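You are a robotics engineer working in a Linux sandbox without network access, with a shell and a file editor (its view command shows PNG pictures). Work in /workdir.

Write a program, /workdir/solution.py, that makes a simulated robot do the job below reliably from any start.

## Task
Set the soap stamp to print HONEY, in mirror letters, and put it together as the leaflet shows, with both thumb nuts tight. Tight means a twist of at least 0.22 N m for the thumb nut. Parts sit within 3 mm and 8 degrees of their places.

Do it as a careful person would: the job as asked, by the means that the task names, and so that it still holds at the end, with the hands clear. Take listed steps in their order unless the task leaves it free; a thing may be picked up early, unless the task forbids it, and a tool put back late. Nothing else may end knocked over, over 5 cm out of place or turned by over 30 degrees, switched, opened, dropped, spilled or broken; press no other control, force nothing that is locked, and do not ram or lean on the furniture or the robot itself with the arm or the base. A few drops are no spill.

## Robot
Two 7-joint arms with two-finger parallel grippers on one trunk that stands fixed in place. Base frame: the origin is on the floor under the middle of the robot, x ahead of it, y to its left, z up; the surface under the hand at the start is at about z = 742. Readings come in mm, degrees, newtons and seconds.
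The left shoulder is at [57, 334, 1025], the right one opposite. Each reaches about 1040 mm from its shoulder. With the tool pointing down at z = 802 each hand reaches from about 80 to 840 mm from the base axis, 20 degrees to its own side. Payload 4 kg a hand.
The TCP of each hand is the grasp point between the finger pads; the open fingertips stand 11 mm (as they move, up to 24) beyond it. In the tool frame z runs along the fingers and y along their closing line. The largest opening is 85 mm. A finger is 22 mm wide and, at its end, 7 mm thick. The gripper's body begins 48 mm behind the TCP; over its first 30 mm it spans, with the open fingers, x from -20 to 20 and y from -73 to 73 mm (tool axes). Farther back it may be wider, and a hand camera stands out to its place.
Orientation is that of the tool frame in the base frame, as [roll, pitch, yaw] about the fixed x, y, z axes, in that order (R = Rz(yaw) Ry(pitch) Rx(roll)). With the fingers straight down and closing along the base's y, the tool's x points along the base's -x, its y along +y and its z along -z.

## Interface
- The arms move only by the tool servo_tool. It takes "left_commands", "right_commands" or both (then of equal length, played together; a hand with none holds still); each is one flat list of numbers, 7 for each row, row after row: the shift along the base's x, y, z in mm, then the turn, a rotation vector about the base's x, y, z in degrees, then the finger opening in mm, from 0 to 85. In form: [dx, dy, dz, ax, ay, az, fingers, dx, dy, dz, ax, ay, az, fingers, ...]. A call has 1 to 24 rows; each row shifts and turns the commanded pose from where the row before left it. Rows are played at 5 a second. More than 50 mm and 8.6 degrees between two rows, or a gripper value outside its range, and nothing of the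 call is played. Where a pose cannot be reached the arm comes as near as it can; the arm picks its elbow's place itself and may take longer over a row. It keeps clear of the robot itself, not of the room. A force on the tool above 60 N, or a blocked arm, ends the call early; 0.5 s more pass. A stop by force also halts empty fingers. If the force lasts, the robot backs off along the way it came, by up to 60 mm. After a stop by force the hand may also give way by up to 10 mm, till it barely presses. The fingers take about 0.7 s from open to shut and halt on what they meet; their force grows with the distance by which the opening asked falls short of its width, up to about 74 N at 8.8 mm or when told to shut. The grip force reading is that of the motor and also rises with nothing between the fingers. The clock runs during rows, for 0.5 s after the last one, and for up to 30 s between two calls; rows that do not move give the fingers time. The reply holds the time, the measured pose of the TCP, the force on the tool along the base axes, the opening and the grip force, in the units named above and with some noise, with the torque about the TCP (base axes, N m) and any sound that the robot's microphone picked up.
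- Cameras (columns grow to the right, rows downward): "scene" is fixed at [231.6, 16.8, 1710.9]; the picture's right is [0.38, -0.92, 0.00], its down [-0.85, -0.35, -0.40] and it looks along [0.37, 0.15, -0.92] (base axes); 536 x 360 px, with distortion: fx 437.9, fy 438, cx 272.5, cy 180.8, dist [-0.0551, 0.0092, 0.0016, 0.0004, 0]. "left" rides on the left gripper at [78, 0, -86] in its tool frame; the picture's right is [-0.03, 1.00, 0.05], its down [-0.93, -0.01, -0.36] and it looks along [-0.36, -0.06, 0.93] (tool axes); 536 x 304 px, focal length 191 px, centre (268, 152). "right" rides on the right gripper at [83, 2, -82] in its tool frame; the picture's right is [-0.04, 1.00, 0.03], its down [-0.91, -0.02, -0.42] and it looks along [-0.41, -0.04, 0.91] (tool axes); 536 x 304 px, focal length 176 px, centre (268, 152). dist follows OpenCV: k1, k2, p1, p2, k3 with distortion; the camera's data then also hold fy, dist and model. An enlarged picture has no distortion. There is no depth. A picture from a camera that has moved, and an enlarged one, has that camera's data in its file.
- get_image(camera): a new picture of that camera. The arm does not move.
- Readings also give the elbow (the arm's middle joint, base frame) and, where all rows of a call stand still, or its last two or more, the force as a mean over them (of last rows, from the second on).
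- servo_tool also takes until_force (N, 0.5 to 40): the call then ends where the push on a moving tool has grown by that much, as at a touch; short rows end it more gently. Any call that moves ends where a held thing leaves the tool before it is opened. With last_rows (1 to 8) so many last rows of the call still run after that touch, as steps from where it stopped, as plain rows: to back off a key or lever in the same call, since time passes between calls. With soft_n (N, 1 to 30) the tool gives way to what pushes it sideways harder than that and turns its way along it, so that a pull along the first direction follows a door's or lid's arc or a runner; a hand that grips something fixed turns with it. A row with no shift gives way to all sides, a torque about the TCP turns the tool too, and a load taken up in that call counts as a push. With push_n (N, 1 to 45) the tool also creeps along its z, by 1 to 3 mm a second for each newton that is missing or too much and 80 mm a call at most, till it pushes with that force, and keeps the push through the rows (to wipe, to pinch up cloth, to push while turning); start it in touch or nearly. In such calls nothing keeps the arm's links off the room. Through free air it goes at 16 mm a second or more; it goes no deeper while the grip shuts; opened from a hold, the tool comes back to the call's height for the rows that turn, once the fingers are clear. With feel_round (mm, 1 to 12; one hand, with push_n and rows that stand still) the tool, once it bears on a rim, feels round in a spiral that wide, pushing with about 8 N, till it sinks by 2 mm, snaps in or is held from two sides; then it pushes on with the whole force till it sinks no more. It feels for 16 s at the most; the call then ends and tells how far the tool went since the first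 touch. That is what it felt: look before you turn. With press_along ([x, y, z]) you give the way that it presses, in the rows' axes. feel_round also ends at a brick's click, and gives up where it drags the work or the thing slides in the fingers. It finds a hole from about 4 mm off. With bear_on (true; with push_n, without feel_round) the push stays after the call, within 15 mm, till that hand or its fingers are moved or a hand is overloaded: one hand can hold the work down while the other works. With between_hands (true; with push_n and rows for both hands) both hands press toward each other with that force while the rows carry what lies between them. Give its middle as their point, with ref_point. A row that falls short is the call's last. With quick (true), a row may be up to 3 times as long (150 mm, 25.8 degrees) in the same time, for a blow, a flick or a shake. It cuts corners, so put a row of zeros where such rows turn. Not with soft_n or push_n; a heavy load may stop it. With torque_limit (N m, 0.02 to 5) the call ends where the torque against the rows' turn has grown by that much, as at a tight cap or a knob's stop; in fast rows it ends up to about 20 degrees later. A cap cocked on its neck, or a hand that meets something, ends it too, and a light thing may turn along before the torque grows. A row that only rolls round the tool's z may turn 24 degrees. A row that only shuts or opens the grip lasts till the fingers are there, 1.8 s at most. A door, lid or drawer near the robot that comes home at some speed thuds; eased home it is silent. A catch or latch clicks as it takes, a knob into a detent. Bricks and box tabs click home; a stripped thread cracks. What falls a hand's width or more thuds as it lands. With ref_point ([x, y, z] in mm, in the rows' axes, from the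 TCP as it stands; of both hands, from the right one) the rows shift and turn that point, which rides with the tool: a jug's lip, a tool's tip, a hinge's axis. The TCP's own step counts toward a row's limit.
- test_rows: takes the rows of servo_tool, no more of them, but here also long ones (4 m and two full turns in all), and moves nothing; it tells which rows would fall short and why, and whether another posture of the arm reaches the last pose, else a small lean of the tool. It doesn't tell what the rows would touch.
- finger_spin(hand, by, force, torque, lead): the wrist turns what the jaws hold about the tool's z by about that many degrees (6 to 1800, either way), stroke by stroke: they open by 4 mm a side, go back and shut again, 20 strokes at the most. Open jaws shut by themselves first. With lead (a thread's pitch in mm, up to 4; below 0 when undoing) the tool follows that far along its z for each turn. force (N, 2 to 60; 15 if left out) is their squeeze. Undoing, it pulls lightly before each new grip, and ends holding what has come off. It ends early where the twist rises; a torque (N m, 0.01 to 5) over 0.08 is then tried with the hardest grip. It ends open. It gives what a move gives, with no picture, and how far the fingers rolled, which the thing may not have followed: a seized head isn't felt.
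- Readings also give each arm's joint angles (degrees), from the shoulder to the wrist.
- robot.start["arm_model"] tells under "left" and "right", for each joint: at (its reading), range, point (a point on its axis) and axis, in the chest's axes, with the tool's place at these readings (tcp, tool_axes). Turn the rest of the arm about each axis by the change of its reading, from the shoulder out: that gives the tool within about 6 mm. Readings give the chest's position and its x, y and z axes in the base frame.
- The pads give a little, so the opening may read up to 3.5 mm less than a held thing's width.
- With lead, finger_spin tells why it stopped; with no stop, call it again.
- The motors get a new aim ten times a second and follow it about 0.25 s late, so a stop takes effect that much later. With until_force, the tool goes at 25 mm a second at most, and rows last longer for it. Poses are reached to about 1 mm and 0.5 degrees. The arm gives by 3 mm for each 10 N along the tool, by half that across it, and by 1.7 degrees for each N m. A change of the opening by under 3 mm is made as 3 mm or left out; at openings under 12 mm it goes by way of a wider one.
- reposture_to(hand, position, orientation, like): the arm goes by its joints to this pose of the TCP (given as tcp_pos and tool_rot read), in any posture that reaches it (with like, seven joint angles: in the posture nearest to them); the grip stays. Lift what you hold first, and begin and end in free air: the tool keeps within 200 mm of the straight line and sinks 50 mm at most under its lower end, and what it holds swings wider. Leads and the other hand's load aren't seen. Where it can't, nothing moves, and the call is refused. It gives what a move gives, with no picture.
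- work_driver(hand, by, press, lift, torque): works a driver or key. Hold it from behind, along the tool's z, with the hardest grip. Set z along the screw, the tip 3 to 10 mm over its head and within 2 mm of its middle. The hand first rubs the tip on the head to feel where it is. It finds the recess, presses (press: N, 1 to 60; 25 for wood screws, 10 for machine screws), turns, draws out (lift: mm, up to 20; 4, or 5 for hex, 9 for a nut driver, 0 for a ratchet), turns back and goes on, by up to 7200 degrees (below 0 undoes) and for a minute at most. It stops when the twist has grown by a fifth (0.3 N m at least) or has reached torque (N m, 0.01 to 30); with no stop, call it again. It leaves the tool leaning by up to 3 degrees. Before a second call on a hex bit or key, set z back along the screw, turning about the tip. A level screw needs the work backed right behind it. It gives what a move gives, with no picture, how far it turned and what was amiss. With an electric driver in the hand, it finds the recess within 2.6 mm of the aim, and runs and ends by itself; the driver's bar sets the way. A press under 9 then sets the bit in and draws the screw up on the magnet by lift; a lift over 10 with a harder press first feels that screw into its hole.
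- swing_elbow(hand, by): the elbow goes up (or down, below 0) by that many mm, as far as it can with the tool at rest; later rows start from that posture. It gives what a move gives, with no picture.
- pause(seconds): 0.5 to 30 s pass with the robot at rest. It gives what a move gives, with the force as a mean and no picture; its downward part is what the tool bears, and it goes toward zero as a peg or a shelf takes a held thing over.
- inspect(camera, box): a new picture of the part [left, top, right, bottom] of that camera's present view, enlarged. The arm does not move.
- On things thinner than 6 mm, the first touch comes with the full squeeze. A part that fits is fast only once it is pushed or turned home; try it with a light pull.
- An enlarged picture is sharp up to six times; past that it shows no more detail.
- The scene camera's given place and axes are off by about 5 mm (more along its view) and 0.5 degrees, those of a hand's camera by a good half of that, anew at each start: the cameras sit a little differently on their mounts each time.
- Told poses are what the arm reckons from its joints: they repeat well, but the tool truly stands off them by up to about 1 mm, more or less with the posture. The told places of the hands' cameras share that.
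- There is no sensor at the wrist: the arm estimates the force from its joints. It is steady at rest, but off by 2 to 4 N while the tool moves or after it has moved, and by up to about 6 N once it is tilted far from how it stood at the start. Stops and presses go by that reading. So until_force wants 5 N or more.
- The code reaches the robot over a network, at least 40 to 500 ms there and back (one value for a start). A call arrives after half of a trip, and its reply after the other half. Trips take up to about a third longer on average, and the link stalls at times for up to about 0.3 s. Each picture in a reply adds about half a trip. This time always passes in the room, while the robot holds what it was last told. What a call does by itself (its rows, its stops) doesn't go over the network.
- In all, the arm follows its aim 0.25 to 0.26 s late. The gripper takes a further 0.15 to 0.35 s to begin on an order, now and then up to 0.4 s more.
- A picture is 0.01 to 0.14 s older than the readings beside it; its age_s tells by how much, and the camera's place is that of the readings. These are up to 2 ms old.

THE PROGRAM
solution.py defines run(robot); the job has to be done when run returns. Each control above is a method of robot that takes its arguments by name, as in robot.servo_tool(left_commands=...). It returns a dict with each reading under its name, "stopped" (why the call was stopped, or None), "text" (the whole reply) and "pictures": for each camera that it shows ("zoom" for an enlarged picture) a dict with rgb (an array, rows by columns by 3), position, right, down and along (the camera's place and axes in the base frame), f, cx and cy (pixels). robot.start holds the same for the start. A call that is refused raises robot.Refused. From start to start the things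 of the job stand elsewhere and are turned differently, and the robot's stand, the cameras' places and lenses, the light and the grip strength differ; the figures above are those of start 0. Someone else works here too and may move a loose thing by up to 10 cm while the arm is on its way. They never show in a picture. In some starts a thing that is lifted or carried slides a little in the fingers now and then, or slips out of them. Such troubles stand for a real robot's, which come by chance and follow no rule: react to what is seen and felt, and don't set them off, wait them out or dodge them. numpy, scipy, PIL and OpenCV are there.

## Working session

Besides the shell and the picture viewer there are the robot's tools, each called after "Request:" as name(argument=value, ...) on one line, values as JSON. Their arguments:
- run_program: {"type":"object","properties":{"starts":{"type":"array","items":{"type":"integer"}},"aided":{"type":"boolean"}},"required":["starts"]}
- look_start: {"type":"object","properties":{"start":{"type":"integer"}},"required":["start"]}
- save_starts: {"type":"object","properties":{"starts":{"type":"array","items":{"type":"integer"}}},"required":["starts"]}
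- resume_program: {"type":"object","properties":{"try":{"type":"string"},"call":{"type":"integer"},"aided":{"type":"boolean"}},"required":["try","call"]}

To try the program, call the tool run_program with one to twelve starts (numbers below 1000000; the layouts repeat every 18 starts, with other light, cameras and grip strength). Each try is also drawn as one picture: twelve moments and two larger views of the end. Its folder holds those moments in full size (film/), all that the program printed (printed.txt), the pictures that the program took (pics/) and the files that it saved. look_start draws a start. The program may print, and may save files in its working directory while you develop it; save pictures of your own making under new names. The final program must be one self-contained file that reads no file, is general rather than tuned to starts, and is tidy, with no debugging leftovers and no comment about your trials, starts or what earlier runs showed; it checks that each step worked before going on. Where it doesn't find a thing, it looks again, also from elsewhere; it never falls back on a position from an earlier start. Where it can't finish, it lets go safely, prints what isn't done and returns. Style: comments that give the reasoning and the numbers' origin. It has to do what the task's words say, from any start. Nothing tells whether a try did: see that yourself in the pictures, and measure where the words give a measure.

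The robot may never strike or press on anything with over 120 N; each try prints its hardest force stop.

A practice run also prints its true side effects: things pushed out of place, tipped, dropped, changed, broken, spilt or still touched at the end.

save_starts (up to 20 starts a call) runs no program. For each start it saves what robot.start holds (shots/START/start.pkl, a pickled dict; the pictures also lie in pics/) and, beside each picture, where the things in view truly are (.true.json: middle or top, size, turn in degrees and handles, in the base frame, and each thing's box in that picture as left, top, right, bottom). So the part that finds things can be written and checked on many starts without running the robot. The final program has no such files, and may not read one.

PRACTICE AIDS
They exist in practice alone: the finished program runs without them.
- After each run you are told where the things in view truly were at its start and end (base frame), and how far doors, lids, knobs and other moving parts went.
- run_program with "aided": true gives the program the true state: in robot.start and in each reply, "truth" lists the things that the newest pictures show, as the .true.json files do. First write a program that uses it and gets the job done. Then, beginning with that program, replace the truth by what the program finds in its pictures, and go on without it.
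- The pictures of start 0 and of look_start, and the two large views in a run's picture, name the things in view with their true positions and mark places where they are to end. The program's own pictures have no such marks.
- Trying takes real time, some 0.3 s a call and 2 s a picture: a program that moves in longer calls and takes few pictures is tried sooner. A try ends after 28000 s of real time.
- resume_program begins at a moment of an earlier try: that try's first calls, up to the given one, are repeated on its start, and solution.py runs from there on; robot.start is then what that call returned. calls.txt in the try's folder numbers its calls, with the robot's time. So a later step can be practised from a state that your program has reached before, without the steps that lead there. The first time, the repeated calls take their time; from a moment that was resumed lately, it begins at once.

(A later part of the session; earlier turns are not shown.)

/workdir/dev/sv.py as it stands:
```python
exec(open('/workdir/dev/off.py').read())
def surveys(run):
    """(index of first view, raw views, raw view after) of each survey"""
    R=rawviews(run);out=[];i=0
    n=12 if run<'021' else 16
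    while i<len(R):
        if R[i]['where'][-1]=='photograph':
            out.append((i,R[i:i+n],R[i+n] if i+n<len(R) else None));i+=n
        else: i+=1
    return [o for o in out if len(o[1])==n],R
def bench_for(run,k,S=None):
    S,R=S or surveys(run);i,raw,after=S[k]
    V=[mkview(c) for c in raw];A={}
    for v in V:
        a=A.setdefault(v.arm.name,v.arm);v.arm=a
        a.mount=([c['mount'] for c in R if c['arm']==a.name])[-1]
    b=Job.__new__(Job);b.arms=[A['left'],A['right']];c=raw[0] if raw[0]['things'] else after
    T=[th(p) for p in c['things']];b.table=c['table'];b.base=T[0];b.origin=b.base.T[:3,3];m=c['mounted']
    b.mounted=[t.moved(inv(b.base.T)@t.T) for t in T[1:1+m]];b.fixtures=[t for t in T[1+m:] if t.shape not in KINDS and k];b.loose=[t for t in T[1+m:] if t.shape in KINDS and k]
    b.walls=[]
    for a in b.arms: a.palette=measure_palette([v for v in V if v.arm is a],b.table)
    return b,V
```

```bash
cd /workdir && cat src/30_vision.py src/40_finding.py
```

```text
# ---------------------------------------------------------------------------
# Seeing: shapes are searched for in the hand cameras' pictures by their edges
# and colours, and then fitted to the edges.
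# ---------------------------------------------------------------------------

DIRECTIONS = 8
UNSEEN = 255
GRADES = np.float32(10000)  # pictures are kept as 16-bit numbers, to save memory


def join_tiles(tiles):
    """One picture from rows of tiles. Each tile has its own exposure, which is evened out along the seams."""
    rows, columns = len(tiles), len(tiles[0])
    pick = np.eye(rows * columns).reshape(rows, columns, -1)
    links, jumps = [np.ones(rows * columns)], [np.zeros(3)]
    for i, j in np.ndindex(rows, columns):
        for axis, (k, m) in enumerate(((i + 1, j), (i, j + 1))):
            if k < rows and m < columns:
                links.append(pick[k, m] - pick[i, j])
                ratio = (tiles[i][j].take(-1, axis) + 1.0) / (tiles[k][m].take(0, axis) + 1.0)
                jumps.append(np.percentile(np.log(ratio), range(25, 76), axis=0).mean(0))
    gains = np.exp(np.linalg.lstsq(np.array(links), np.array(jumps), rcond=None)[0]).reshape(rows, columns, 3)
    return np.vstack([np.hstack([np.float32(t * g) for t, g in zip(*row)]) for row in zip(tiles, gains)])


def tints(image):
    """Warmth (log of red to blue) and redness (log of red to green)."""
    red, green, blue = np.moveaxis(np.log(np.exp(image) - 16), -1, 0)
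    return red - blue, red - green


def ramp(value, zero, one):
    return np.clip((value - zero) / (one - zero), 0, 1)


def colour_layers(image, wood_warmth, wood_redness, blue_warmth):
    """How much each pixel looks black, brass, red, blue, grey, and any of these.

    Judging against the table and the blue boards takes out a camera's colour
    cast: bare metal is about 0.35 warmer than the boards, whatever the wood.
    """
    warmth, redness = tints(image)
    cold = (warmth - wood_warmth) / (blue_warmth - wood_warmth)
    light = image.max(2)
    black = ramp(light - np.percentile(light[::4, ::4], 65), -0.4, -0.75)
    red = ramp(redness - wood_redness - 0.2 * (warmth - wood_warmth), 0.2, 0.35)
    glare = ramp(np.exp(image[..., 1]) - 20, 235, 250)  # overexposure halves a tint
    brass = ramp(warmth * (1 + glare) - wood_warmth - 0.2 * black, 0.05, 0.3) * (1 - red)
    blue = ramp(cold, 0.62, 0.8)
    grey = ramp((wood_warmth - warmth) / max(wood_warmth - blue_warmth - 0.35, 0.15), 0.33, 0.6)
    layers = [black * (1 - brass - red) * (1 - blue), brass, red, blue, grey * (1 - blue) * (1 - black)]
    return layers + [np.minimum(sum(layers), 1)]


class View:
    """A picture, with the pose of the hand that took it."""

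    def __init__(self, arm, rgb, focal, centre):
        self.arm, self.tool, self.opening = arm, arm.T, arm.width
        self.focal, self.centre = focal, np.array(centre) - 0.5
        # Log brightness, so that contrast does not depend on exposure; the 20 keeps the grain of dark areas down.
        self.image = np.uint16(GRADES * np.log(cv2.GaussianBlur(rgb, (0, 0), 0.7) + 20))
        self.layers = {}
        self.hand = fingers(PAD, arm.T, arm.width) + fingers(KNUCKLE, arm.T, arm.width)

    def camera(self):
        return self.tool @ self.arm.mount

    def eye(self):
        return self.camera()[:3, 3]

    def pixels(self, rays):
        return rays[..., :2] / np.maximum(rays[..., 2:], 1) * self.focal + self.centre

    def project(self, points):
        return self.pixels(carry(inv(self.camera()), points))

    def unhidden(self, points, things):
        eye = self.eye()
        sight = unit(points - eye)
        clear = np.ones(len(points), bool)
        for thing in things:
            middle = thing.middle() - eye
            near = clear & (middle @ middle - (sight @ middle) ** 2 < (thing.shape.radius * thing.size) ** 2)
            if near.any():
                clear[near] = ~thing.hides(points[near], eye)
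        return clear

    def beside(self, points, things):
        """Which points have none of the things before or behind them."""
        return self.unhidden(3 * points - 2 * self.eye(), things)

    def shows(self, points, things=()):
        """Which points are in the picture and hidden neither by the fingers nor by one of the things."""
        pixels = self.project(points)
        shown = ((pixels > 4) & (pixels < np.array(self.image.shape[1::-1]) - 5)).all(1)
        shown[shown] = self.unhidden(points[shown], [*self.hand, *things])
        return shown

    def outline(self, thing):
        """Points and directions (in the shape's measures) of the thing's outline and marks."""
        edges = thing.edges()
        to_eye = carry(inv(thing.placing()), self.eye()) - edges[:, 0]
        edges = edges[(to_eye * edges[:, 2]).sum(1) * (to_eye * edges[:, 3]).sum(1) < 0]
        edges = edges[~thing.hides(carry(thing.placing(), edges[:, 0]), self.eye())]
        return edges[:, 0], edges[:, 1], unit(edges[:, 2] + edges[:, 3])

    def cues(self, shrink):
        """Per pixel of the shrunk picture, from 0 to 100: the colours, then edges in eight directions."""
        if shrink not in self.layers:
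            image = cv2.resize(self.image, None, fx=1 / shrink, fy=1 / shrink, interpolation=cv2.INTER_AREA) / GRADES
            across, down = (cv2.Sobel(image, -1, *order) / 8 for order in ((1, 0), (0, 1)))
            xx, xy, yy = (across * across).sum(2), (across * down).sum(2), (down * down).sum(2) + 1e-9
            # Only narrow ridges of slope count: shadows are broad, and wood grain is faint.
            strength = ramp(cv2.morphologyEx(np.sqrt(xx + yy), cv2.MORPH_TOPHAT, np.ones((3, 3))), 0.01, 0.04)
            layers = colour_layers(image, *self.arm.palette)
            for a in np.arange(DIRECTIONS) * np.pi / DIRECTIONS:
                c, s = float(np.cos(a)), float(np.sin(a))
                layers.append(strength * ((s * s * xx - 2 * s * c * xy + c * c * yy) / (xx + yy)) ** 4)
            covered = np.pad(np.zeros(np.array(xx.shape) - 2, np.uint8), 1, constant_values=UNSEEN)
            for part in self.hand:
                hull = cv2.convexHull(np.int32(self.project(part.corners()) / shrink))
                cv2.fillConvexPoly(covered, hull, UNSEEN)
            self.layers[shrink] = np.stack([np.uint8(100 * layer) | covered for layer in layers])
        return self.layers[shrink]

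    def evidence(self, thing, others, shifts, step):
        """For each shift of the thing, the sums and counts of three cues: its edges, its colours on it and round it."""
        placing = inv(self.camera()) @ thing.placing()
        points, directions, outward = self.outline(thing)
        run = self.pixels(carry(placing, points + directions)) - self.pixels(carry(placing, points))
        slants = COLOURS + np.round(np.arctan2(run[:, 1], run[:, 0]) / np.pi * DIRECTIONS).astype(int) % DIRECTIONS
        skin, normals = thing.shape.skin[:, 0], thing.shape.skin[:, 1]
        facing = (unit(inv(placing)[:3, 3] - skin) * normals).sum(1) > 0.35
        facing[facing] = ~thing.hides(carry(thing.placing(), skin[facing]), self.eye())
        halo = (points + 1.7 * step * outward)[::3]
        akin = [other for other in [thing, *others] if other.shape.colours[0] == thing.shape.colours[0]]
        halo = halo[self.beside(carry(thing.placing(), halo), akin)]
        pixel = norm(thing.middle() - self.eye()) / self.focal
        shrink = 2 ** max(1, int(np.log2(step / pixel)))
        cues = self.cues(shrink)
        moves = np.float32(shifts @ self.camera()[:3, :3]).T
        colours, result = thing.shape.colours, []
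        for spots, layer in ((points, slants), (skin[facing], colours[facing]), (halo, colours[:1])):
            stride = 1 + len(spots) // 100 * (len(shifts) > 300)  # a wide search makes do with fewer points
            spots, layer = spots[::stride], layer[::stride]
            x, y, z = np.float32(carry(placing, spots)).T[..., None] + moves[:, None]
            zoom = float(self.focal / shrink) / np.maximum(z, 1)
            left, top = np.float32((self.centre + 0.5) / shrink)
            where = (layer[:, None], np.int32(y * zoom + top), np.int32(x * zoom + left))
            values = cues.take(np.ravel_multi_index(where, cues.shape, mode="clip"))
            seen = (values != UNSEEN) & self.unhidden(carry(thing.placing(), spots), others)[:, None]
            result.append([(values * seen).sum(0) / 100, 0.85 * seen.sum(0) + 0.15 * len(spots)])
        return np.array(result)

    def relief(self, blur):
        """How sharply the picture changes at each pixel; on shiny metal that outlasts a change of light."""
        slope = norm(np.dstack([cv2.Sobel(self.image / GRADES, -1, *order) for order in ((1, 0), (0, 1))]), axis=2)
        return cv2.GaussianBlur(np.sqrt(slope), (0, 0), blur)

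    def surface(self, thing):
        """A few thousand points, evenly spread over the thing as the picture shows it."""
        stride = max(2, int(thing.shape.radius / 8))
        pixels = grid(*[range(0, extent, stride) for extent in self.image.shape[1::-1]])
        behind = carry(self.camera(), 300 * np.c_[(pixels - self.centre) / self.focal, np.ones(len(pixels))])
        share = thing.struck(behind, self.eye())
        return (behind + share[:, None] * (self.eye() - behind))[share > 0]

    def match(self, placing, points, directions, reach):
        """Looks across each outline point for an edge, up to reach mm away (placing: shape to camera).

        Returns the points that have one, the normals of the planes through
        the camera and those edges, and the size of a pixel there.
        """
        rays = carry(placing, points)
        pixel = rays[:, 2].mean() / self.focal
        at = self.pixels(rays)
        along = unit(self.pixels(carry(placing, points + directions)) - at)
        across = along[:, ::-1] * [1, -1]
        span = max(1.5, round(reach / pixel))
        offsets = np.arange(-span - 1, span + 1.1, 0.5)
        line = at[:, None] + offsets[:, None] * across[:, None]
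        profile = np.mean([sample(self.image, line + k * along[:, None]) for k in (-1.5, 0, 1.5)], axis=0) / GRADES
        slope = norm(profile[:, 2:] - profile[:, :-2], axis=2)
        before, peak, after = slope[:, :-2], slope[:, 1:-1], slope[:, 2:]
        offsets = offsets[2:-2] + 0.25 * (before - after) / np.minimum(before - 2 * peak + after, -1e-6)
        merit = (peak >= np.maximum(before, after)) * (peak > 0.04) * np.sqrt(peak) * np.exp(-(offsets / span) ** 2)
        found = merit.max(1) > 0
        at = at + np.take_along_axis(offsets, merit.argmax(1)[:, None], 1) * across - self.centre
        normals = np.cross(np.c_[at, np.full(len(at), self.focal)], np.c_[along, np.zeros(len(at))])
        return points[found], unit(normals[found]), pixel


def sample(image, pixels):
    return cv2.remap(image, pixels.astype(np.float32), None, cv2.INTER_LINEAR, borderMode=cv2.BORDER_REPLICATE)


def adjust(sights, doubt, reaches, others=()):
    """Finds the unknowns x that lay the outlines on the pictures' edges (robust Gauss-Newton).

    sights(x) lists (view, camera pose, thing); doubt tells how far from 0 each unknown may be.
    """
    def placings(x):
        return np.array([inv(camera) @ thing.placing() for _, camera, thing in sights(x * doubt)])

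    x, unknowns = np.zeros(len(doubt)), np.eye(len(doubt))
    for reach in reaches:
        start = placings(x)
        rates = np.stack([(placings(x + 1e-3 * e) - start) / 1e-3 for e in unknowns], axis=1)
        table = [np.zeros((0, len(x) + 2))]
        for (view, _, thing), placing, rate in zip(sights(x * doubt), start, rates):
            points, directions, _ = view.outline(thing)
            shown = view.shows(carry(thing.placing(), points), others)
            if shown.any():
                points, normals, pixel = view.match(placing, points[shown], directions[shown], reach)
                columns = [(carry(M, points) * normals).sum(1) for M in (placing, *rate)]
                table.append(np.column_stack([np.full(len(points), pixel), *columns]))
        table = np.vstack(table)
        noise, miss, slopes = 0.15 + table[:, 0], table[:, 1], table[:, 2:]
        change = np.zeros(len(x))
        for softness in (1, 0.5, 0.3, 0.3):
            weights = 1 / (1 + ((miss + slopes @ change) / (softness * reach)) ** 2) / noise ** 2
            change = -np.linalg.solve(slopes.T * weights @ slopes + unknowns, slopes.T * weights @ miss + x)
        x += change
    return x * doubt


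def nudged(thing, x):
    """The thing after a shift, a turn about its middle and a change of size."""
    middle = thing.middle()
    other = thing.moved(pose(middle + x[:3], x[3:6]) @ pose(-middle) @ thing.T)
    other.size += x[6]
    return other


def fit(thing, views, others=(), reaches=(2, 1.5, 1, 0.7, 0.5), rise=3, tilt=0, size=0):
    doubt = np.array([3, 3, rise, tilt, tilt, 5, size])
    x = adjust(lambda x: [(v, v.camera(), nudged(thing, x)) for v in views], doubt, reaches, others)
    return nudged(thing, x)


def follow_slide(part, first, view):
    """Where a part (posed in the tool's frame, as of the first view) now is between the fingers.

    It can only shift along the pads and turn on them. One camera is poor at
    depth, so a slide that does not go the way of gravity has to show clearly.
    """
    points = first.surface(part.moved(first.tool @ part.T))
    points = points[first.shows(points)]
    local = np.float32(carry(inv(first.tool @ part.T), points))
    sight = unit((part.middle() - view.arm.mount[:3, 3]) * (1 - Y))
    ways = np.array([[*np.cross(sight, Y) / 2, 0, 0, 0, 0], [*sight * 3, 0, 0, 0, 0], [0, 0, 0, 0, 5, 0, 0]])
    best = np.zeros(7)
    rounds = [(grid(around(24, 1), around(3, 1), around(6, 1)), 5, 2)]
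    rounds += [(grid(*[around(2, 1)] * 3) / n, 1, 1) for n in (2, 4, 4, 8, 16)]
    for tries, stride, blur in rounds:
        slides = best + tries @ ways
        placings = np.float32([inv(view.arm.mount) @ nudged(part, slide).T for slide in slides])
        rays = local[::stride] @ placings[:, :3, :3].swapaxes(1, 2) + placings[:, None, :3, 3]
        unlike = distance.cdist(sample(first.relief(blur), first.project(points[None, ::stride])),
                                sample(view.relief(blur), view.pixels(rays)), "correlation")[0]
        sideways = norm(slides[:, :3] @ view.tool[:2, :3].T, axis=1)
        best = slides[np.nanargmin(unlike + 0.03 * sideways + 0.003 * abs(slides[:, 4]))]
    return nudged(part, best)


def grid(*spans):
    return np.stack(np.meshgrid(*spans, indexing="ij"), -1).reshape(-1, len(spans)).astype(float)


def around(reach, step):
    return np.arange(-round(reach / step), round(reach / step) + 1) * step


def likeness(thing, views, others, step, shifts=np.zeros((1, 3))):
    """How well the pictures bear the thing out, from 0 to 1, for each shift. Scant evidence counts for less."""
    total = sum((view.evidence(thing, others, shifts, step) for view in views), np.zeros((3, 2, len(shifts))))
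    edges, inside, outside = total[:, 0] / (total[:, 1] + 1)
    return edges * (0.25 + 0.75 * inside) * (1 - 0.7 * outside)


def search(guesses, views, others, step, shifts):
    """The guesses, each at its best shift, best first."""
    scores = np.array([likeness(guess, views, others, step, shifts) for guess in guesses])
    return [guesses[i].moved(pose(shifts[scores[i].argmax()]) @ guesses[i].T) for i in np.argsort(-scores.max(1))]


# ---------------------------------------------------------------------------
# Finding the things on the table
# ---------------------------------------------------------------------------

# ups: which of the shape's directions may point up when it lies at rest.
# period: the turn about its own z after which it looks the same.
Kind = collections.namedtuple("Kind", "name period ups")
KINDS = {
    CLAMP: Kind("window clamp", 180, [Z]),
    BLOCK: Kind("letter block", 180, [Z, X, Y, -Z]),
    SPACER: Kind("spacer", 15, [Z, X]),
    GUIDE: Kind("bar guide", 360, [Z, Y, -Y, X, -Z - 0.2 * X]),
    NUT: Kind("thumb nut", 30, [Z, -Z, X + 0.268 * Y, Z + 0.7 * X]),
}
SURE = 0.42  # true matches mostly have a likeness of 0.45 to 0.75, false ones under 0.3
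CHART_X, CHART_Y = np.arange(270, 970, 2), np.arange(-600, 680, 2)  # all of the table that a hand can get at


def named(part):
    return f"{KINDS[part.shape].name} {part.letter or ''}".strip()


@functools.cache
def glyph(letter, turn):
    """The letter's picture at 4 pixels a mm."""
    xs, ys = around(5.5, 0.25), around(7, 0.25)
    apart = from_strokes(letter, grid(xs, ys)).reshape(len(xs), len(ys))
    return np.float32(np.rot90(ramp(apart, 1.7, 0.9), turn // 90))


def read_letter(block, views, others):
    """The block with its letter named and its y axis up that letter; unchanged if no picture shows it clearly."""
    xs, ys = around(6.75, 0.25), around(8.25, 0.25)
    points = carry(block.placing(), grid(xs, ys, [34.7]))
    choices = [(letter, turn) for letter in STROKES for turn in ((0,) if letter in "HON" else (0, 180))]
    total, weight = np.zeros(len(choices)), 0.01
    for view in views:
        facing = unit(view.eye() - points.mean(0)) @ block.T[:3, 2]
        if facing > 0.3 and view.shows(points, others).mean() > 0.9:
            face = sample(view.image, view.project(points).reshape(len(xs), len(ys), 2))[..., 0] / GRADES
            total += [facing ** 3 * cv2.matchTemplate(face, glyph(*c), cv2.TM_CCOEFF_NORMED).max() for c in choices]
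            weight += facing ** 3
    second, best = np.sort(total / weight)[-2:]
    if best < 0.65 or best - second < 0.12:  # H and N, the most alike, score about 0.2 apart
        return block
    letter, turn = choices[total.argmax()]
    block = block.moved(block.T @ turned(Z * turn))
    block.letter = letter
    return block


def resting(shape, size, up, yaw, spot):
    """The shape with its direction `up` pointing up, its middle over the spot and its lowest corner level with it."""
    thing = Thing(shape, turned(Z * yaw) @ inv(frame((0, 0, 0), X if abs(unit(up) @ Z) > 0.5 else Z, up)), size)
    return thing.moved(pose(spot - np.r_[thing.middle()[:2], thing.corners()[:, 2].min()]) @ thing.T)


def facing(thing, direction, period=180):
    """The thing turned by whole periods, so that its y axis points as nearly as can be in that direction."""
    return max((thing.moved(thing.T @ turned(Z * turn)) for turn in range(0, 360, period)),
               key=lambda other: other.T[:3, 1] @ direction)


def levelled(thing):
    """A fit tilts by up to 4 degrees where a part in fact lies flat."""
    up = max(np.r_[thing.T[:3, :3].T, -thing.T[:3, :3].T], key=lambda axis: axis[2])
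    return nudged(thing, np.r_[0, 0, 0, np.degrees(np.cross(up, Z)), 0]) if angle(up, Z) < 5 else thing


def measure_palette(views, table):
    """The tints of the table (most of what is seen) and of the blue boards (the coldest few percent)."""
    points = grid(CHART_X[40:240:4], CHART_Y[::4], [table])
    seen = [sample(view.image, view.project(points)[None])[0, view.shows(points)] for view in views]
    warmth, redness = tints(np.vstack(seen) / GRADES)
    return [float(np.percentile(*pick)) for pick in ((warmth, 60), (redness, 60), (warmth, 3))]


def draw_charts(views, height, known=()):
    """Plans of the table at that height, 2 mm a cell: of each colour, less the known parts, and of the bare wood."""
    points = grid(CHART_X, CHART_Y, [height])
    total, weight = np.zeros((COLOURS, len(points))), np.full(len(points), 0.02)
    for view in views:
        shown = view.shows(points)
        column, row = np.int32(view.project(points[shown]) / 2).T
        steep = unit(view.eye() - points[shown])[:, 2] ** 8  # steep views count most
        colours = view.cues(2)[:COLOURS, row, column] % UNSEEN * view.beside(points[shown], known)
        total[:, shown] += steep * colours / 100
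        weight[shown] += steep
    charts = (total / weight).reshape(COLOURS, len(CHART_X), -1)
    wood = (charts[NOT_WOOD] < 0.45) & (weight.reshape(len(CHART_X), -1) > 0.06)
    patches = ndimage.label(ndimage.binary_opening(wood, iterations=2))[0]
    top = np.argwhere(patches == 1 + np.bincount(patches.ravel())[1:].argmax())
    top = cv2.fillConvexPoly(np.zeros(wood.shape), cv2.convexHull(np.int32(top[:, ::-1])), 1)
    return charts * cv2.erode(top, np.ones((15, 15))), wood * top


def peaks(chart, apart, least):
    """Cells of the chart's highest spots, highest first."""
    chart = chart.copy()
    while chart.max() > least:
        i, j = np.unravel_index(chart.argmax(), chart.shape)
        yield i, j
        chart[np.hypot(CHART_X[:, None] - CHART_X[i], CHART_Y - CHART_Y[j]) < apart] = 0


def nearest_views(views, point, count):
    return sorted(views, key=lambda v: -v.shows(point + ring(0, 20, 0, 6)).mean() / norm(v.eye() - point) ** 2)[:count]


def best_fit(guesses, views, others, **freedom):
    """Fits each guess and returns the best, with its score set. It also counts how many edges a fit accounts for."""
    fitted = [fit(guess, views, others, **freedom) for guess in guesses]
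    for thing in fitted:
        thing.score = likeness(thing, views, others, 1 + thing.shape.radius / 150)[0]
    return max(fitted, key=lambda thing: thing.score ** 2 * sum(len(view.outline(thing)[0]) for view in views))


def taken(spot, others):
    return any(other.hides(spot[None], spot + 400 * Z)[0] for other in others)


def find_large(shape, charts, views, others, sizes, levels):
    """The best match for a large thing, sought where its footprint fits the chart of its colour."""
    def match_about(x, y, turns):
        spot = np.array([x, y, levels[0]])
        near = nearest_views(views, spot, max(6, int(shape.radius / 23)))
        guesses = [Thing(shape, pose(spot, Z * turn), size) for turn in turns for size in sizes]
        return best_fit(search(guesses, near, others, 1.4 * step, shifts)[:3], near, others,
                        reaches=(6, 4, 3, 2, 1.5, 1), size=0.03 * (len(sizes) > 1))

    chart = charts[shape.colours[0]]
    if shape.colours[0] != GREY:  # a board goes on under what lies on it, and the leaflet between its pictures
        chart = ndimage.grey_closing(chart, 35)
    yaws, fits = np.zeros((2, *chart.shape))
    for yaw in range(-90, 90, 3):
        corners = carry(turned(Z * yaw), shape.corners)[:, 1::-1] * np.mean(sizes) / 2
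        half = int(abs(corners).max()) + 9
        inside = cv2.fillConvexPoly(np.zeros((2 * half + 1,) * 2), cv2.convexHull(np.int32(corners + half + 0.5)), 1)
        rim = cv2.dilate(inside, cv2.getStructuringElement(cv2.MORPH_ELLIPSE, (15, 15))) - inside
        kernel = inside / inside.sum() - 0.7 * rim / rim.sum()
        match = cv2.filter2D(chart, -1, kernel, borderType=cv2.BORDER_REPLICATE)
        yaws[match > fits], fits = yaw, np.maximum(fits, match)
    step = 1 + shape.radius / 70
    shifts = grid(*[around(shape.radius / 4, step)] * 2, np.subtract(levels, levels[0]))
    best = Thing(shape, pose())
    for i, j in itertools.islice(peaks(fits, 110, 0.01), 12):
        akin = [other for other in others if shape.colours[0] in (other.shape.colours[0], NOT_WOOD)]
        if taken(np.array([CHART_X[i], CHART_Y[j], levels[0]]), akin):
            continue
        rough = match_about(CHART_X[i], CHART_Y[j], yaws[i, j] + [-3, 0, 3, 90])
        again = match_about(*rough.T[:2, 3], [heading(rough.T[:, 0])])  # at the exact turn, the size shows better
        best = max(best, rough, again, key=lambda thing: thing.score)
        if best.score > (SURE if shape.radius < 150 else 0.25):  # nothing else is as large as those
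            break
    return best


def spots_of(shape, charts, height):
    """Where the charts show a patch of the shape's colours."""
    chart = ndimage.gaussian_filter(charts[np.unique(shape.colours)].sum(0), shape.radius / 8)
    return [np.array([CHART_X[i], CHART_Y[j], height]) for i, j in peaks(chart, 8 + 0.7 * shape.radius, 0.35)]


def postures(shape, size, ups, spot):
    return [resting(shape, size, up, yaw, spot) for up in ups
            for yaw in range(0, 360 if up[:2].any() else KINDS[shape].period, 15)]


def identify(guesses, views, others):
    """The best fit of the guesses. A letter that reads clearly bears a block out, however deep it stands in a slot."""
    near = nearest_views(views, guesses[0].middle(), 4)
    part = levelled(best_fit(guesses, near, others, tilt=5))
    read = read_letter(part, views, others) if part.shape is BLOCK else part
    read.score += 0.15 * (read is not part)
    return read


def second_opinion(part, views, others):
    """The part, or the same one lying another way if the views clearly speak for that."""
    guesses = postures(part.shape, part.size, KINDS[part.shape].ups, np.r_[part.middle()[:2], part.bottom()])
    guesses = search(guesses, views, others, 1.5, grid(around(6, 1.5), around(6, 1.5), [0]))
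    rival = best_fit(guesses[:3], views, others, rise=0)
    return rival if rival.score > part.score + 0.12 else part


def match_lying(shape, size, spot, views, others):
    """The best match for a part that lies flat about that spot of the table, or on a board there."""
    step, reach = 1 + shape.radius / 25, 4 + 0.4 * shape.radius
    levels = [0, 8, 16] if any(other.gap(spot + 10 * Z) < 20 for other in others) else [0, 8]
    if all(taken(point, others) for point in spot + ring(0, reach, 0, 4)):
        levels.remove(0)
    shifts = grid(around(reach, step), around(reach, step), np.multiply(levels, size))
    guesses = postures(shape, size, KINDS[shape].ups, spot)
    return identify(search(guesses, nearest_views(views, spot, 3), [], step, shifts)[:4], views, others)


def match_leaning(shape, size, spot, views, others):
    """The best match for a part that has its middle about the spot and is turned any way at all."""
    step, reach = 1.5 + shape.radius / 20, 4 + 0.3 * shape.radius
    ups = [up for up in grid(*[around(2, 1)] * 3) if abs(up).max() == 2 and heading(up) % 360 < KINDS[shape].period]
    guesses = [guess.moved(pose(spot - guess.middle()) @ guess.T) for guess in postures(shape, size, ups, spot)]
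    near = nearest_views(views, spot, 3)
    guesses = search(guesses, near, [], step, grid(around(reach, step), around(reach, step), around(10, step)))
    for turn, count in ((8, 12), (4, 4)):
        step *= 0.75
        guesses = [nudged(guess, np.r_[0, 0, 0, change, 0]) for guess in guesses[:count]
                   for change in grid(*[around(turn, turn)] * 3)]
        guesses = search(guesses, near, others, step, grid(*[around(2 * step, step)] * 3))
    return identify(guesses[:4], views, others)


def find_parts(wanted, needed, expected, views, fixed, size, table):
    """The loose parts; wanted counts them by shape.

    They are sought where they are expected, then lying flat anywhere, and
    those of the shape that is needed next also leaning on something.
    """
    def missing(shape):
        return wanted[shape] > sum(part.shape is shape for part in found)

    def known():
        return [thing for thing in fixed + found if thing.shape.radius < 50 or thing.shape is LEAFLET]

    def accept(least):
        for part in sorted(matches, key=lambda t: -t.score):
            rivals = [] if part.shape is CLAMP else known()
            if part.score > least and missing(part.shape) and all(other.gap(part.middle()) > 3 for other in rivals):
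                found.append(part)

    found, matches = [], []
    for part in expected:
        nearby = search([part], nearest_views(views, part.middle(), 4), fixed, 1.5,
                        grid(around(4.5, 1.5), around(4.5, 1.5), around(9, 1.5)))
        matches.append(identify([part] + nearby, views, fixed))
    accept(SURE)
    for shape in filter(missing, wanted):
        charts, others = draw_charts(views, table + 16, known())[0], fixed + found
        if shape is CLAMP:
            matches.append(find_large(CLAMP, charts, views, others, [size], table + np.array([0, 8, 20]) * size))
        else:
            matches += [match_lying(shape, size, spot, views, others) for spot in spots_of(shape, charts, table)]
        accept(SURE)
    for height in table + np.array([16, 36, 56]):
        if missing(needed):
            for spot in spots_of(needed, draw_charts(views, height, known())[0], height)[:4]:
                if missing(needed):
                    matches.append(match_leaning(needed, size, spot, views, fixed + found))
                    accept(SURE)
    accept(0.15)
    return found
```

```bash
cd /workdir && ls dev tools && cat dev/w5.py && cat dev/r1.py && cat tools/ed.py; ls runs; cat dev/rp.py 2>/dev/null
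```

```text
dev:
c1.py
c2.py
c3.py
c4.py
close.pkl
collect.py
cov.py
e1.py
e2.py
e3.py
e36.py
fs.py
g1.py
g2.py
gt.pkl
h1.py
hooks.py
k1.py
k2.py
leaf.pkl
lf.py
lf2.py
m1.py
m2.py
m3.py
m4.py
m5.py
m6.py
m7.py
meas.py
o.png
o1.py
o2.py
o3.py
o4.py
o5.py
o6.py
o7.py
off.py
ortho
p1.py
p2.py
pads.pkl
r1.py
slip.py
sp2.py
spin.sh
sv.py
v1.py
v2.py
v3.py
v4.py
v5.py
v6.py
w1.py
w2.py
w3.py
w4.py
w5.py
w6.py
w7.py
w8.py
w9.py
x0.pkl
x1.pkl
x2.pkl
x_arm.py
x_fric.py
x_hand.py
x_survey.py
x_torque.py
xa.py
xb.py
xc.py
xd.py
xe.py
xlib.py

tools:
ed.py
mont.py
ortho.py
showlog.py
tr.py
exec(open('/workdir/dev/sv.py').read())
import resource
_ml=match_leaning
def match_leaning(*a):
    t=time.time();r=_ml(*a);print('   leaning',a[2],ds(r),'%.0fs'%(time.time()-t));return r
for a in sys.argv[1:]:
    run,k=a.split(':');b,V=bench_for(run,int(k));t=time.time();b0=b.base
    b.arms[0].wall=0
    b.take_stock(V,[],SEATS[len(b.mounted)])
    print(a,'%.0fs'%(time.time()-t),'mem %.0f'%(resource.getrusage(0).ru_maxrss/1024),'base d',step_between(b0.T,b.base.T)[[0,1,5]])
    for t in b.fixtures+b.loose: print('  ',ds(t))
    del V,b
# replays first surveys from scratch and compares with the truth
exec(open('/workdir/dev/off.py').read())
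import resource
nl=[0];_ml=match_leaning
def match_leaning(*a): nl[0]+=1;return _ml(*a)
bs=[0];_c=Bench.calibrate
def _cal(s,b,*a): bs[0]=b.score;return _c(s,b,*a)
Bench.calibrate=_cal
for run in sys.argv[1:]:
    s=int(run.split('start')[1]);f=open(f'/workdir/runs/{run}/views.pkl','rb');n=6 if run<'021' else 8;STATIONS.update(left=[(0,0,0)]*n,right=[(0,0,0)]*n);R=[pickle.load(f) for i in range(6+2*n)]
    j=Job(types.SimpleNamespace(start=pickle.load(open(f'/workdir/shots/{s}/start.pkl','rb'))))
    def nxt(arm,*a):
        c=R.pop(0);assert c['arm']==arm.name;arm.T=c['T'];arm.width=c['width']
        return View(arm,np.float32(cv2.imdecode(c['rgb'],1)[...,::-1]),c['focal'],c['centre'])
    Arm.look=Arm.picture=nxt;Arm.grip=Arm.rest=Bench.fly=Bench.park=lambda *a:None
    t0=time.process_time();nl[0]=0
    try: j.survey((0,0),SEATS[0])
    except Setback as e: print(run,e,j.arms[0].wall,j.table,[ds(t) for t in [j.base]+j.fixtures]);continue
    o=[];T=truth(s)
    for t in j.loose:
        c=[u for u in T if SH.get(u['name'].split()[-1]) is t.shape]
        u=min(c,key=lambda u:norm(u['centre']-t.middle())) if c else dict(centre=0,tilt=0,name='? ? ?');d=norm(u['centre']-t.middle());tilt=angle(t.T[:3,2],Z)
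        if t.shape is SPACER: tilt=min(tilt,180-tilt)
        if d>2.5 or abs(tilt-u['tilt'])>8 or t.score<SURE or t.letter and t.letter!=u['name'].split()[2].upper(): o.append('%s d%.1f t%.0f/%.0f s%.2f'%(t.letter or SN[t.shape],d,tilt,u['tilt'],t.score))
    print(run,'%.0fs'%(time.process_time()-t0),'mem %.0f'%(resource.getrusage(0).ru_maxrss/1024),'lean',nl[0],'n',len(j.loose),'fix',' '.join('%.2f'%t.score for t in j.fixtures),j.fixtures[2].middle().round(),'%.0f'%heading(j.fixtures[2].T[:,0]),'b%.2f'%bs[0],'; '.join(o),flush=True)
    del j
def sub(f,a,b):
    import glob
    f=f if '/' in f else glob.glob(f'/workdir/src/{f}*')[0]
    s=open(f).read();assert s.count(a)==1,(f,a,s.count(a));open(f,'w').write(s.replace(a,b))
def between(f,a,b,new):
    import glob
    f=f if '/' in f else glob.glob(f'/workdir/src/{f}*')[0]
    s=open(f).read();assert s.count(a)==1,(f,a,s.count(a));i=s.index(a);j=s.index(b,i+1) if b else len(s);open(f,'w').write(s[:i]+new+s[j:])
002_start0
003_start0
006_start0
007_start1
008_start10
008_start11
008_start18
008_start19
008_start2
008_start3
008_start4
008_start5
008_start6
008_start7
008_start8
008_start9
009_start0
010_start0
011_start12
011_start13
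011_start14
011_start15
011_start16
011_start17
012_start0
012_start16
012_start2
013_start15
013_start16
013_start2
013_start20
013_start33
013_start34
014_start0
014_start1
014_start13
014_start2
015_start1
015_start11
015_start17
015_start3
015_start4
015_start8
015_start9
016_start23
016_start24
016_start25
016_start26
016_start28
016_start30
016_start32
016_start51
017_start25
018_start25
019_start25
020_start21
020_start22
020_start27
020_start29
020_start31
020_start35
020_start36
020_start37
021_start21
022_start21
022_start25
022_start27
022_start31
022_start35
022_start38
023_start31
024_start38
025_start31
026_start31
027_start39
027_start40
027_start41
027_start42
027_start43
027_start44
028_start21
028_start31
028_start40
028_start41
028_start42
028_start45
```

```bash
cd /workdir && cat src/10_geometry.py src/20_shapes.py src/60_planning.py
```

```text
"""Sets the soap stamp to HONEY and puts it together as its leaflet shows.

The hands' cameras look over the table, and models of the things are fitted to
the pictures. Then, in the leaflet's order, each part is looked at closely,
taken, turned upright if need be, set into its seat by touch and looked at once
more. Each nut is run down and tightened until the wrist feels the twist.
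Whenever something is not as expected, the table is looked over again.
"""

import collections
import contextlib
import copy
import functools
import itertools

import cv2
import numpy as np
from numpy.linalg import inv, norm
from scipy import ndimage
from scipy.spatial import ConvexHull, distance
from scipy.spatial.transform import Rotation

# ---------------------------------------------------------------------------
# Poses (4 x 4 matrices; mm and degrees)
# ---------------------------------------------------------------------------

X, Y, Z = np.eye(3)


def pose(shift=(0, 0, 0), turn=(0, 0, 0)):
    """Pose from a position and a rotation vector."""
    T = np.eye(4)
    T[:3, :3] = cv2.Rodrigues(np.radians(np.array(turn, float)))[0]
    T[:3, 3] = shift
    return T


def turned(turn):
    return pose(turn=turn)


def frame(origin, x, z):
    """Pose with the given z axis, and its x axis as near to x as can be."""
    T = pose(origin)
    y = unit(np.cross(z, x))
    T[:3, :3] = np.c_[np.cross(y, unit(z)), y, unit(z)]
    return T


def unit(v):
    return v / (norm(v, axis=-1, keepdims=True) + 1e-12)


def carry(T, points):
    return np.asarray(points, float) @ T[:3, :3].T + T[:3, 3]


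def step_between(a, b):
    """Shift and turn (base axes) that lead from pose a to pose b."""
    turn = Rotation.from_matrix(b[:3, :3] @ a[:3, :3].T).as_rotvec(degrees=True)
    return np.r_[b[:3, 3] - a[:3, 3], turn]


def stepped(T, step):
    """Pose T after a shift and a turn about its own origin (base axes)."""
    out = turned(step[3:6]) @ T
    out[:3, 3] = T[:3, 3] + step[:3]
    return out


def raised(T, height):
    """A pose, or an array of them, moved straight up."""
    T = T.copy()
    T[..., 2, 3] += height
    return T


def angle(a, b):
    return np.degrees(np.arccos(np.clip(unit(a) @ unit(b), -1, 1)))


def heading(v):
    return np.degrees(np.arctan2(v[1], v[0]))


def fingers_down(position, yaw):
    """Tool pose; at yaw 0 the hand's camera is on the robot's side."""
    return pose(position, Z * yaw) @ turned(Y * 180)


# ---------------------------------------------------------------------------
# Shapes. All measures were taken from enlarged pictures, for a base 200 mm
# long; the kit's actual size is one common factor, found anew on the base.
# ---------------------------------------------------------------------------

COLOURS = 6
BLACK, BRASS, RED, BLUE, GREY, NOT_WOOD = range(COLOURS)


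def ring(x, radius, z, corners=24):
    a = np.arange(corners) * 2 * np.pi / corners
    return np.c_[x + radius * np.cos(a), radius * np.sin(a), np.full(corners, z)]


def oblong(x, half_x, half_y, z):
    return np.array([[-1, -1, 0], [1, -1, 0], [1, 1, 0], [-1, 1, 0]]) * [half_x, half_y, 0] + [x, 0, z]


def box(xs, ys, zs, chamfer=0):
    """Corners of a box; a single number n stands for the span from -n to n."""
    corners = np.array(list(itertools.product(*[(-s, s) if np.isscalar(s) else s for s in (xs, ys, zs)])))
    inward = np.sign(corners.mean(0) - corners) * chamfer
    return np.unique(np.vstack([corners + inward * (1 - axis) for axis in (X, Y, Z)]), axis=0)


def drum(x, radius, bottom, top, chamfer=0, corners=24):
    levels = {(radius - chamfer, bottom), (radius, bottom + chamfer), (radius, top - chamfer), (radius - chamfer, top)}
    return np.vstack([ring(x, r, z, corners) for r, z in sorted(levels)])


def dotted(a, b, spacing):
    count = max(1, round(norm(b - a) / spacing))
    return a + np.outer((np.arange(count) + 0.5) / count, b - a)


class Shape:
    """Convex solids (colour, corners) and marks (polygons, such as the rims of holes).

    edges: rows of point, direction and the normals of the two faces that meet there.
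    skin: rows of point and normal, evenly spread over the solids; colours goes with it.
    """

    def __init__(self, solids, marks=(), spacing=1.5):
        self.corners = np.vstack([corners for _, corners in solids])
        self.middle = (self.corners.min(0) + self.corners.max(0)) / 2
        self.radius = norm(self.corners - self.middle, axis=1).max()
        self.planes, edges, skin = [], [], {}
        for colour, corners in solids:
            hull = ConvexHull(corners)
            normals = hull.equations[:, :3]
            self.planes.append(np.unique(hull.equations.round(5), axis=0))
            for i, triangle in enumerate([] if colour is None else corners[hull.simplices]):
                for k, j in enumerate(hull.neighbors[i]):
                    a, b = np.delete(triangle, k, axis=0)
                    if j > i and normals[i] @ normals[j] < 0.999:
                        edges += [(p, unit(b - a), normals[i], normals[j]) for p in dotted(a, b, spacing)]
                for end in dotted(*triangle[1:], spacing):
                    for p in dotted(triangle[0], end, spacing):
                        skin[tuple(p // (2 * spacing))] = (p, normals[i]), colour
        for mark in marks:
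            for a, b in zip(mark, np.roll(mark, 1, axis=0)):
                edges += [(p, unit(b - a), Z, -Z) for p in dotted(a, b, spacing)]
        self.edges = np.array(edges)
        self.skin, self.colours = map(np.array, zip(*skin.values()))


STUD_X, STUD_TOP, POCKET_PITCH, BASE_TOP = 74, 60, 15, 20
STUD_TIPS = [ring(x, 3, STUD_TOP) for x in (-STUD_X, STUD_X)]
STUDS = [(GREY, np.r_[drum(tip[:, 0].mean(), 3.9, BASE_TOP - 2, STUD_TOP - 2), tip]) for tip in STUD_TIPS]
POCKETS = [oblong(i * POCKET_PITCH, 6.25 - c, 8.25 - c, BASE_TOP - c) for i in range(-2, 3) for c in (0, 1)]
BASE = Shape([(GREY, box(100, 40, (0, BASE_TOP), 1))] + STUDS, POCKETS, 2)
BASE_DETAILS = Shape(STUDS, POCKETS + STUD_TIPS, 1.2)  # truer to fit than the outline, whose chamfer is hard to see
BLOCK = Shape([(BRASS, box(5, 7, (0, 9), 0.5)), (BRASS, box(7, 11, (8, 21), 0.8)),
               (BLACK, box(6.5, 8, (20, 33), 0.5)), (None, box(5.2, 6.9, (32, 35)))],
              [oblong(0, 6.5, 8, 21), oblong(0, 6.2, 7.7, 33)])
SPACER = Shape([(BLACK, drum(0, 10, 0, 13, 0.5))], [ring(0, 5, z) for z in (0, 13)])
CLAMP = Shape([(GREY, box(95, 25, (0, 6), 0.5))]
              + [(GREY, box((46 * i, 90 * i), (18.3 * j, 24.6 * j), (5, 11), 0.5)) for i in (-1, 1) for j in (-1, 1)],
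              [mark for z in (0, 6) for mark in (oblong(0, 38.9, 9.5, z), ring(-STUD_X, 5, z), ring(STUD_X, 5, z))], 2)
GUIDE = Shape([(RED, box((-36, 12), 18, (0, 11.5), 0.5)), (RED, box((-36, -30), 18, (0, 20), 0.5))],
              [ring(0, 5, z) for z in (0, 11.5)]
              + [np.array([(-30, -17.5, 11.5), (-30, 17.5, 11.5), (-30, 17.5, 19.7), (-30, -17.5, 19.7)])])
NUT = Shape([(BRASS, drum(0, 15, 5, 16, 0.5, corners=12)), (BRASS, drum(0, 9, 0, 6))],
            [ring(0, 4.3, z) for z in (0, 16)])
FITTINGS_BOARD = Shape([(BLUE, box(112, 117.5, (0, 8)))]
                       + [(BLUE, box((53 * i, 63 * i), (30, 90), (7, 20))) for i in (-1, 1)], spacing=4)
TYPE_BOARD = Shape([(BLUE, box(90, 85, (0, 8))), (BLUE, box(86, 77, (7, 16)))], spacing=4)
LEAFLET = Shape([(NOT_WOOD, carry(pose(Z * 4, Y * -60), box((0, 308), 215, (-4, 0)))),
                 (None, box((2, 205), 212, (0, 2)))], spacing=8)


# Centre lines of the mirrored letters, as seen from above with the block's y pointing up the page.
# On the block they span 8 x 11.4 mm, and the strokes are 2.6 mm wide.
STROKES = {
    "H": [[(-1, -1), (-1, 1)], [(1, -1), (1, 1)], [(-1, 0), (1, 0)]],
    "O": [[(np.cos(a), np.sin(a)) for a in np.linspace(0, 2 * np.pi, 17)]],
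    "N": [[(1, -1), (1, 1), (-1, -1), (-1, 1)]],
    "E": [[(-1, 1), (1, 1), (1, -1), (-1, -1)], [(1, 0), (-0.6, 0)]],
    "Y": [[(-1, 1), (0, 0), (1, 1)], [(0, 0), (0, -1)]],
    "K": [[(1, -1), (1, 1)], [(-1, 1), (1, 0), (-1, -1)]],
    "L": [[(1, 1), (1, -1), (-1, -1)]],
}


def strokes(letter):
    return [pair for line in STROKES[letter]
            for pair in itertools.pairwise(np.array([(4 * x, 5.7 * y, 35) for x, y in line]))]


def from_strokes(letter, points):
    """How far each point is from the letter's centre lines."""
    ink = np.vstack([dotted(a, b, 0.3) for a, b in strokes(letter)])
    return distance.cdist(points[:, :2], ink[:, :2]).min(1)


@functools.cache
def lettered_edges(letter):
    sides = np.array([(p + side * np.cross(Z, unit(b - a)), unit(b - a), Z, -Z)
                      for a, b in strokes(letter) for p in dotted(a, b, 1.5) for side in (-1.3, 1.3)])
    return np.r_[BLOCK.edges, sides[from_strokes(letter, sides[:, 0]) > 1.2]]


class Thing:
    """A shape at a pose."""

    def __init__(self, shape, T, size=1.0):
        self.shape, self.T, self.size = shape, T, size
        self.letter, self.score = None, 0.0

    def moved(self, T):
        other = copy.copy(self)
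        other.T = T
        return other

    def edges(self):
        return lettered_edges(self.letter) if self.letter else self.shape.edges

    def placing(self):
        return self.T * [self.size, self.size, self.size, 1]

    def at(self, local):
        """The pose of a frame that is given in the shape's own measures."""
        return pose(carry(self.placing(), local[:3, 3]) - carry(self.T, local[:3, 3])) @ self.T @ local

    def corners(self):
        return carry(self.placing(), self.shape.corners)

    def middle(self):
        return carry(self.placing(), self.shape.middle)

    def bottom(self):
        return self.corners()[:, 2].min()

    def gap(self, points):
        """About how far each point lies outside the thing (below 0: inside)."""
        local = carry(inv(self.placing()), points)
        return np.min([(local @ p[:, :3].T + p[:, 3]).max(-1) for p in self.shape.planes], axis=0) * self.size

    def struck(self, points, eye):
        """Where the eye's line to each point first meets the thing: from 0 (at the point, or nowhere) to 1."""
        back = inv(self.placing())
        points, eye = carry(back, points), carry(back, eye)
        first = np.zeros(len(points))
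        for p in self.shape.planes:
            closing = p[:, :3] @ (eye - points).T + 1e-9
            crossing = -(p[:, :3] @ points.T + p[:, 3:] + 0.05) / closing
            enters = np.where(closing < 0, crossing, 0).max(0, initial=0)
            leaves = np.where(closing > 0, crossing, 1).min(0, initial=1)
            first = np.maximum(first, leaves * (enters < leaves))
        return first

    def hides(self, points, eye):
        return self.struck(points, eye) > 0


def pad_layer(inner, outer):
    """A slice of the finger pad: 21.8 x 37.4 mm, the tip's corners rounded by 4.7."""
    bow = [(6.21 + 4.7 * np.cos(a), 4.7 * np.sin(a) - 4.7) for a in np.linspace(0, np.pi / 2, 6)]
    return np.array([(side * x, y, z) for x, z in bow + [(10.91, -37.35)] for side in (-1, 1) for y in (inner, outer)])


# A finger's origin is at the tip of its gripping face; its y points outward.
PAD = Shape([(BLACK, pad_layer(-0.08, 1.49)), (GREY, pad_layer(0, 6.55))], spacing=1.2)
KNUCKLE = Shape([(BLACK, box(7.5, (6, 13.5), (-40, -6))), (BLACK, box(15, (2, 22), (-50, -36))),
                 (BLACK, box(20, (2, 33), (-62, -44)))], spacing=3)
PALM = Shape([(BLACK, box(20, 68, (-100, -48))), (BLACK, drum(0, 38, -170, -99, corners=12)),
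              (BLACK, box((-55, -30), 16, (-118, -80))), (GREY, box((0, 78), 44, (-161, -137))),
              (BLACK, box((58, 102), 20, (-116, -77), 6)), (GREY, drum(0, 48, -350, -170, corners=12))], spacing=6)


def fingertip(opening):
    """How far the tips stand beyond the TCP: each finger swings on a link 57.5 mm long."""
    return np.sqrt(57.49 ** 2 - (opening / 2 - 5.7) ** 2) - 33.4


def fingers(shape, T, opening):
    return [Thing(shape, T @ turned(Z * turn) @ pose([0, opening / 2, fingertip(opening)])) for turn in (0, 180)]


# ---------------------------------------------------------------------------
# Choosing the hand and the grip, and any stops on the table that are needed
# to stand a part up, to take it another way or to pass it to the other hand
# ---------------------------------------------------------------------------

PLAY = 8  # the fingers open this much wider than a part, to take it and to let it go
CARRY = 95  # a part is carried this high over the table, which clears the studs by 30 mm

# across: the closing line; spot: what the fingers aim at; depths: how far their tips go past it, best first;
# tilts: about the closing line; offsets: of the fingers along their width; cost: how poor a hold it is.
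Hold = collections.namedtuple("Hold", "across width spot depths tilts offsets cost")
ANY_TILT, SLIGHT_TILT = range(-180, 180, 15), (0, -7, 7, -15, 15, -30, 30)
HOLDS = {
    # A finger is wider than a block: set 4.7 mm aside, it stays 2 mm clear of the next block in the row.
    BLOCK: [Hold(Y, 16, (0, 0, 27), (4.8, 3, 1), SLIGHT_TILT, (0, -4.7, 4.7), 0),
            Hold(Y, 22, (0, 0, 16), (3, -1, -3), ANY_TILT, (0,), 0),
            Hold(X, 14, (0, 0, 16), (3, -1), ANY_TILT, (0,), 0.3),
            Hold(Z, 35, (0, 0, 17.5), (3, -1), range(-180, 180, 30), (0,), 2)],
    SPACER: [Hold(Y, 20, (0, 0, 6.5), (3.5, 1, -2.5), ANY_TILT, (0, -5, 5), 0),
             Hold(Z, 13, (0, 0, 6.5), (4, 0), range(-180, 180, 30), (0, -5, 5), 1)],
    CLAMP: [Hold(Y, 50, (0, 0, 3), (6, 1.5), SLIGHT_TILT, (0, -25, 25), 0)],
    GUIDE: [Hold(Y, 36, (-13, 0, 6), (3, 0, -1.5), ANY_TILT, (0,), 0),
            Hold(X, 48, (-12, 0, 6), (3, -1), ANY_TILT, (0,), 1),
            Hold(Z, 11, (-12, 0, 5.5), (3,), ANY_TILT, (0,), 1)],
    NUT: [Hold(Y - 0.268 * X, 29, (0, 0, 10.5), (2.5, 0, -2.5), ANY_TILT, (0,), 0),
          Hold(Z, 16, (0, 0, 8), (6,), range(-180, 180, 30), (0,), 1)],
}
Grasp = collections.namedtuple("Grasp", "T width cost")  # T: the tool's pose in the part's frame
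Transfer = collections.namedtuple("Transfer", "arm part grasp target final")


@functools.cache
def hand_points(opening):
    """Points on the hand, in the tool's frame, and the room that each is to keep."""
    parts = [(part, room) for shape, room in ((PAD, 0.4), (KNUCKLE, 1.5)) for part in fingers(shape, pose(), opening)]
    clouds = [(carry(part.T, np.r_[part.shape.skin[:, 0], part.shape.edges[::2, 0]]), room)
              for part, room in parts + [(Thing(PALM, pose()), 4)]]
    return np.vstack([points for points, _ in clouds]), np.concatenate([np.full(len(p), room) for p, room in clouds])


def clearance(T, openings, things, table=-np.inf):
    """The room (up to 10 mm) that the hand at T has to spare from the things and the table."""
    least = 10
    for opening in openings:
        points, room = hand_points(round(opening, 1))
        points = carry(T, points)
        least = min(least, (points[:, 2] - room).min() - table - 0.8)
        for thing in things:
            corners = thing.corners()
            near = ((points > corners.min(0) - 14) & (points < corners.max(0) + 14)).all(1)
            if near.any():
                least = min(least, (thing.gap(points[near]) - room[near]).min())
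    return least


@functools.cache
def grasps_of(shape, size):
    grasps = []
    for hold in HOLDS[shape]:
        down = -X if hold.across @ Z else -Z
        straight = frame(np.multiply(hold.spot, size), np.cross(hold.across, down), down)
        width = hold.width * size
        for tilt, flip, offset, depth in itertools.product(hold.tilts, (0, 180), hold.offsets, hold.depths):
            T = straight @ turned(Y * tilt) @ turned(Z * flip) @ pose([offset, 0, depth * size - fingertip(width)])
            if clearance(T, [width + 2], [Thing(shape, pose(), size)]) > 0.3:
                cost = hold.cost + 0.2 * (hold.depths[0] - depth) + 0.03 * abs(offset)
                grasps.append(Grasp(T, width, cost))
    return grasps


def alike(thing):
    """The thing at all poses in which it is the same."""
    period = 360 if thing.letter in tuple("EYKL") else KINDS[thing.shape].period
    ends = [thing.T] + [thing.at(pose(2 * SPACER.middle, X * 180))] * (thing.shape is SPACER)
    return [thing.moved(T @ turned(Z * turn)) for T in ends for turn in range(0, 360, period)]


def set_aside(part, spot, ups):
    """The part in all ways that it could be put down at the spot."""
    return [part.moved(resting(part.shape, part.size, up, yaw, spot).T) for up in ups for yaw in range(0, 360, 30)]


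def plan_transfer(arms, part, goals, obstacles, spot, upright=False):
    """The first of the cheapest series of transfers that brings the part to one of the goals.

    spot is free table for stops on the way; upright demands a vertical tool at the goal.
    """
    grasps = grasps_of(part.shape, part.size)
    starts = alike(part)
    ups = {BLOCK: [Z, X, -X, Y, -Y], SPACER: [Z], CLAMP: [Z], GUIDE: [Z, Y, -Y, X], NUT: [Z, X + 0.268 * Y]}[part.shape]
    places = starts + goals + set_aside(part, spot, ups)
    ends = len(starts) + len(goals)
    tools = np.array([place.T for place in places])[:, None] @ np.array([grasp.T for grasp in grasps])
    aloft = raised(tools, np.array([[spot[2] + CARRY - place.bottom()] for place in places]))
    tilt = np.degrees(np.arccos(np.clip(-tools[..., 2, 2], -1, 1)))
    allowed = (tilt < 62) & (abs(tools[..., 2, 1]) < 0.55)
    if upright:
        allowed[len(starts):ends] &= tilt[len(starts):ends] < 2

    # cost[place, arm, grasp]. Obstacles take long to check, so that is done only for what is about to be chosen.
    cost = np.full((len(places), len(arms), len(grasps)), np.inf)
    for a, arm in enumerate(arms):
        joints, spare = arm.posture(aloft[allowed], tools[allowed])
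        far = norm(tools[allowed][:, :2, 3] - arm.shoulder[:2], axis=1)
        effort = (15 - spare) / 10 + ramp(far, 550, 800) + tilt[allowed] / 40 + abs(joints[:, 6]) / 400
        cost[:, a][allowed] = np.where(spare > 0, effort, np.inf)
    cost += [grasp.cost for grasp in grasps]
    checked = set()
    while True:
        still_to_go = np.full(len(places), np.inf)
        still_to_go[len(starts):ends] = 0
        for _ in range(4):
            onward = (cost + still_to_go[:, None, None])[len(starts):]
            totals = cost + onward.min(0) + 6  # a transfer more weighs as much as several awkward grips
            still_to_go = np.minimum(still_to_go, totals.min((1, 2)))
        here, series = still_to_go[:len(starts)].argmin(), []
        if still_to_go[here] == np.inf:
            raise Setback(f"no hand can take the {named(part)} to its place")
        while still_to_go[here] > 0:
            a, g = np.unravel_index(totals[here].argmin(), cost.shape[1:])
            there = len(starts) + onward[:, a, g].argmin()
            series.append((here, there, a, g))
            here = there
        unchecked = {(place, g) for *pair, _, g in series for place in pair} - checked
        if not unchecked:
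            here, there, a, g = series[0]
            return Transfer(arms[a], places[here], grasps[g], places[there], there < ends)
        for place, g in unchecked:
            room = clearance(tools[place, g], [grasps[g].width - 2, grasps[g].width + PLAY], obstacles, spot[2])
            cost[place, :, g] += ramp(room, 3, 0) if room > 0 else np.inf
        checked |= unchecked
```

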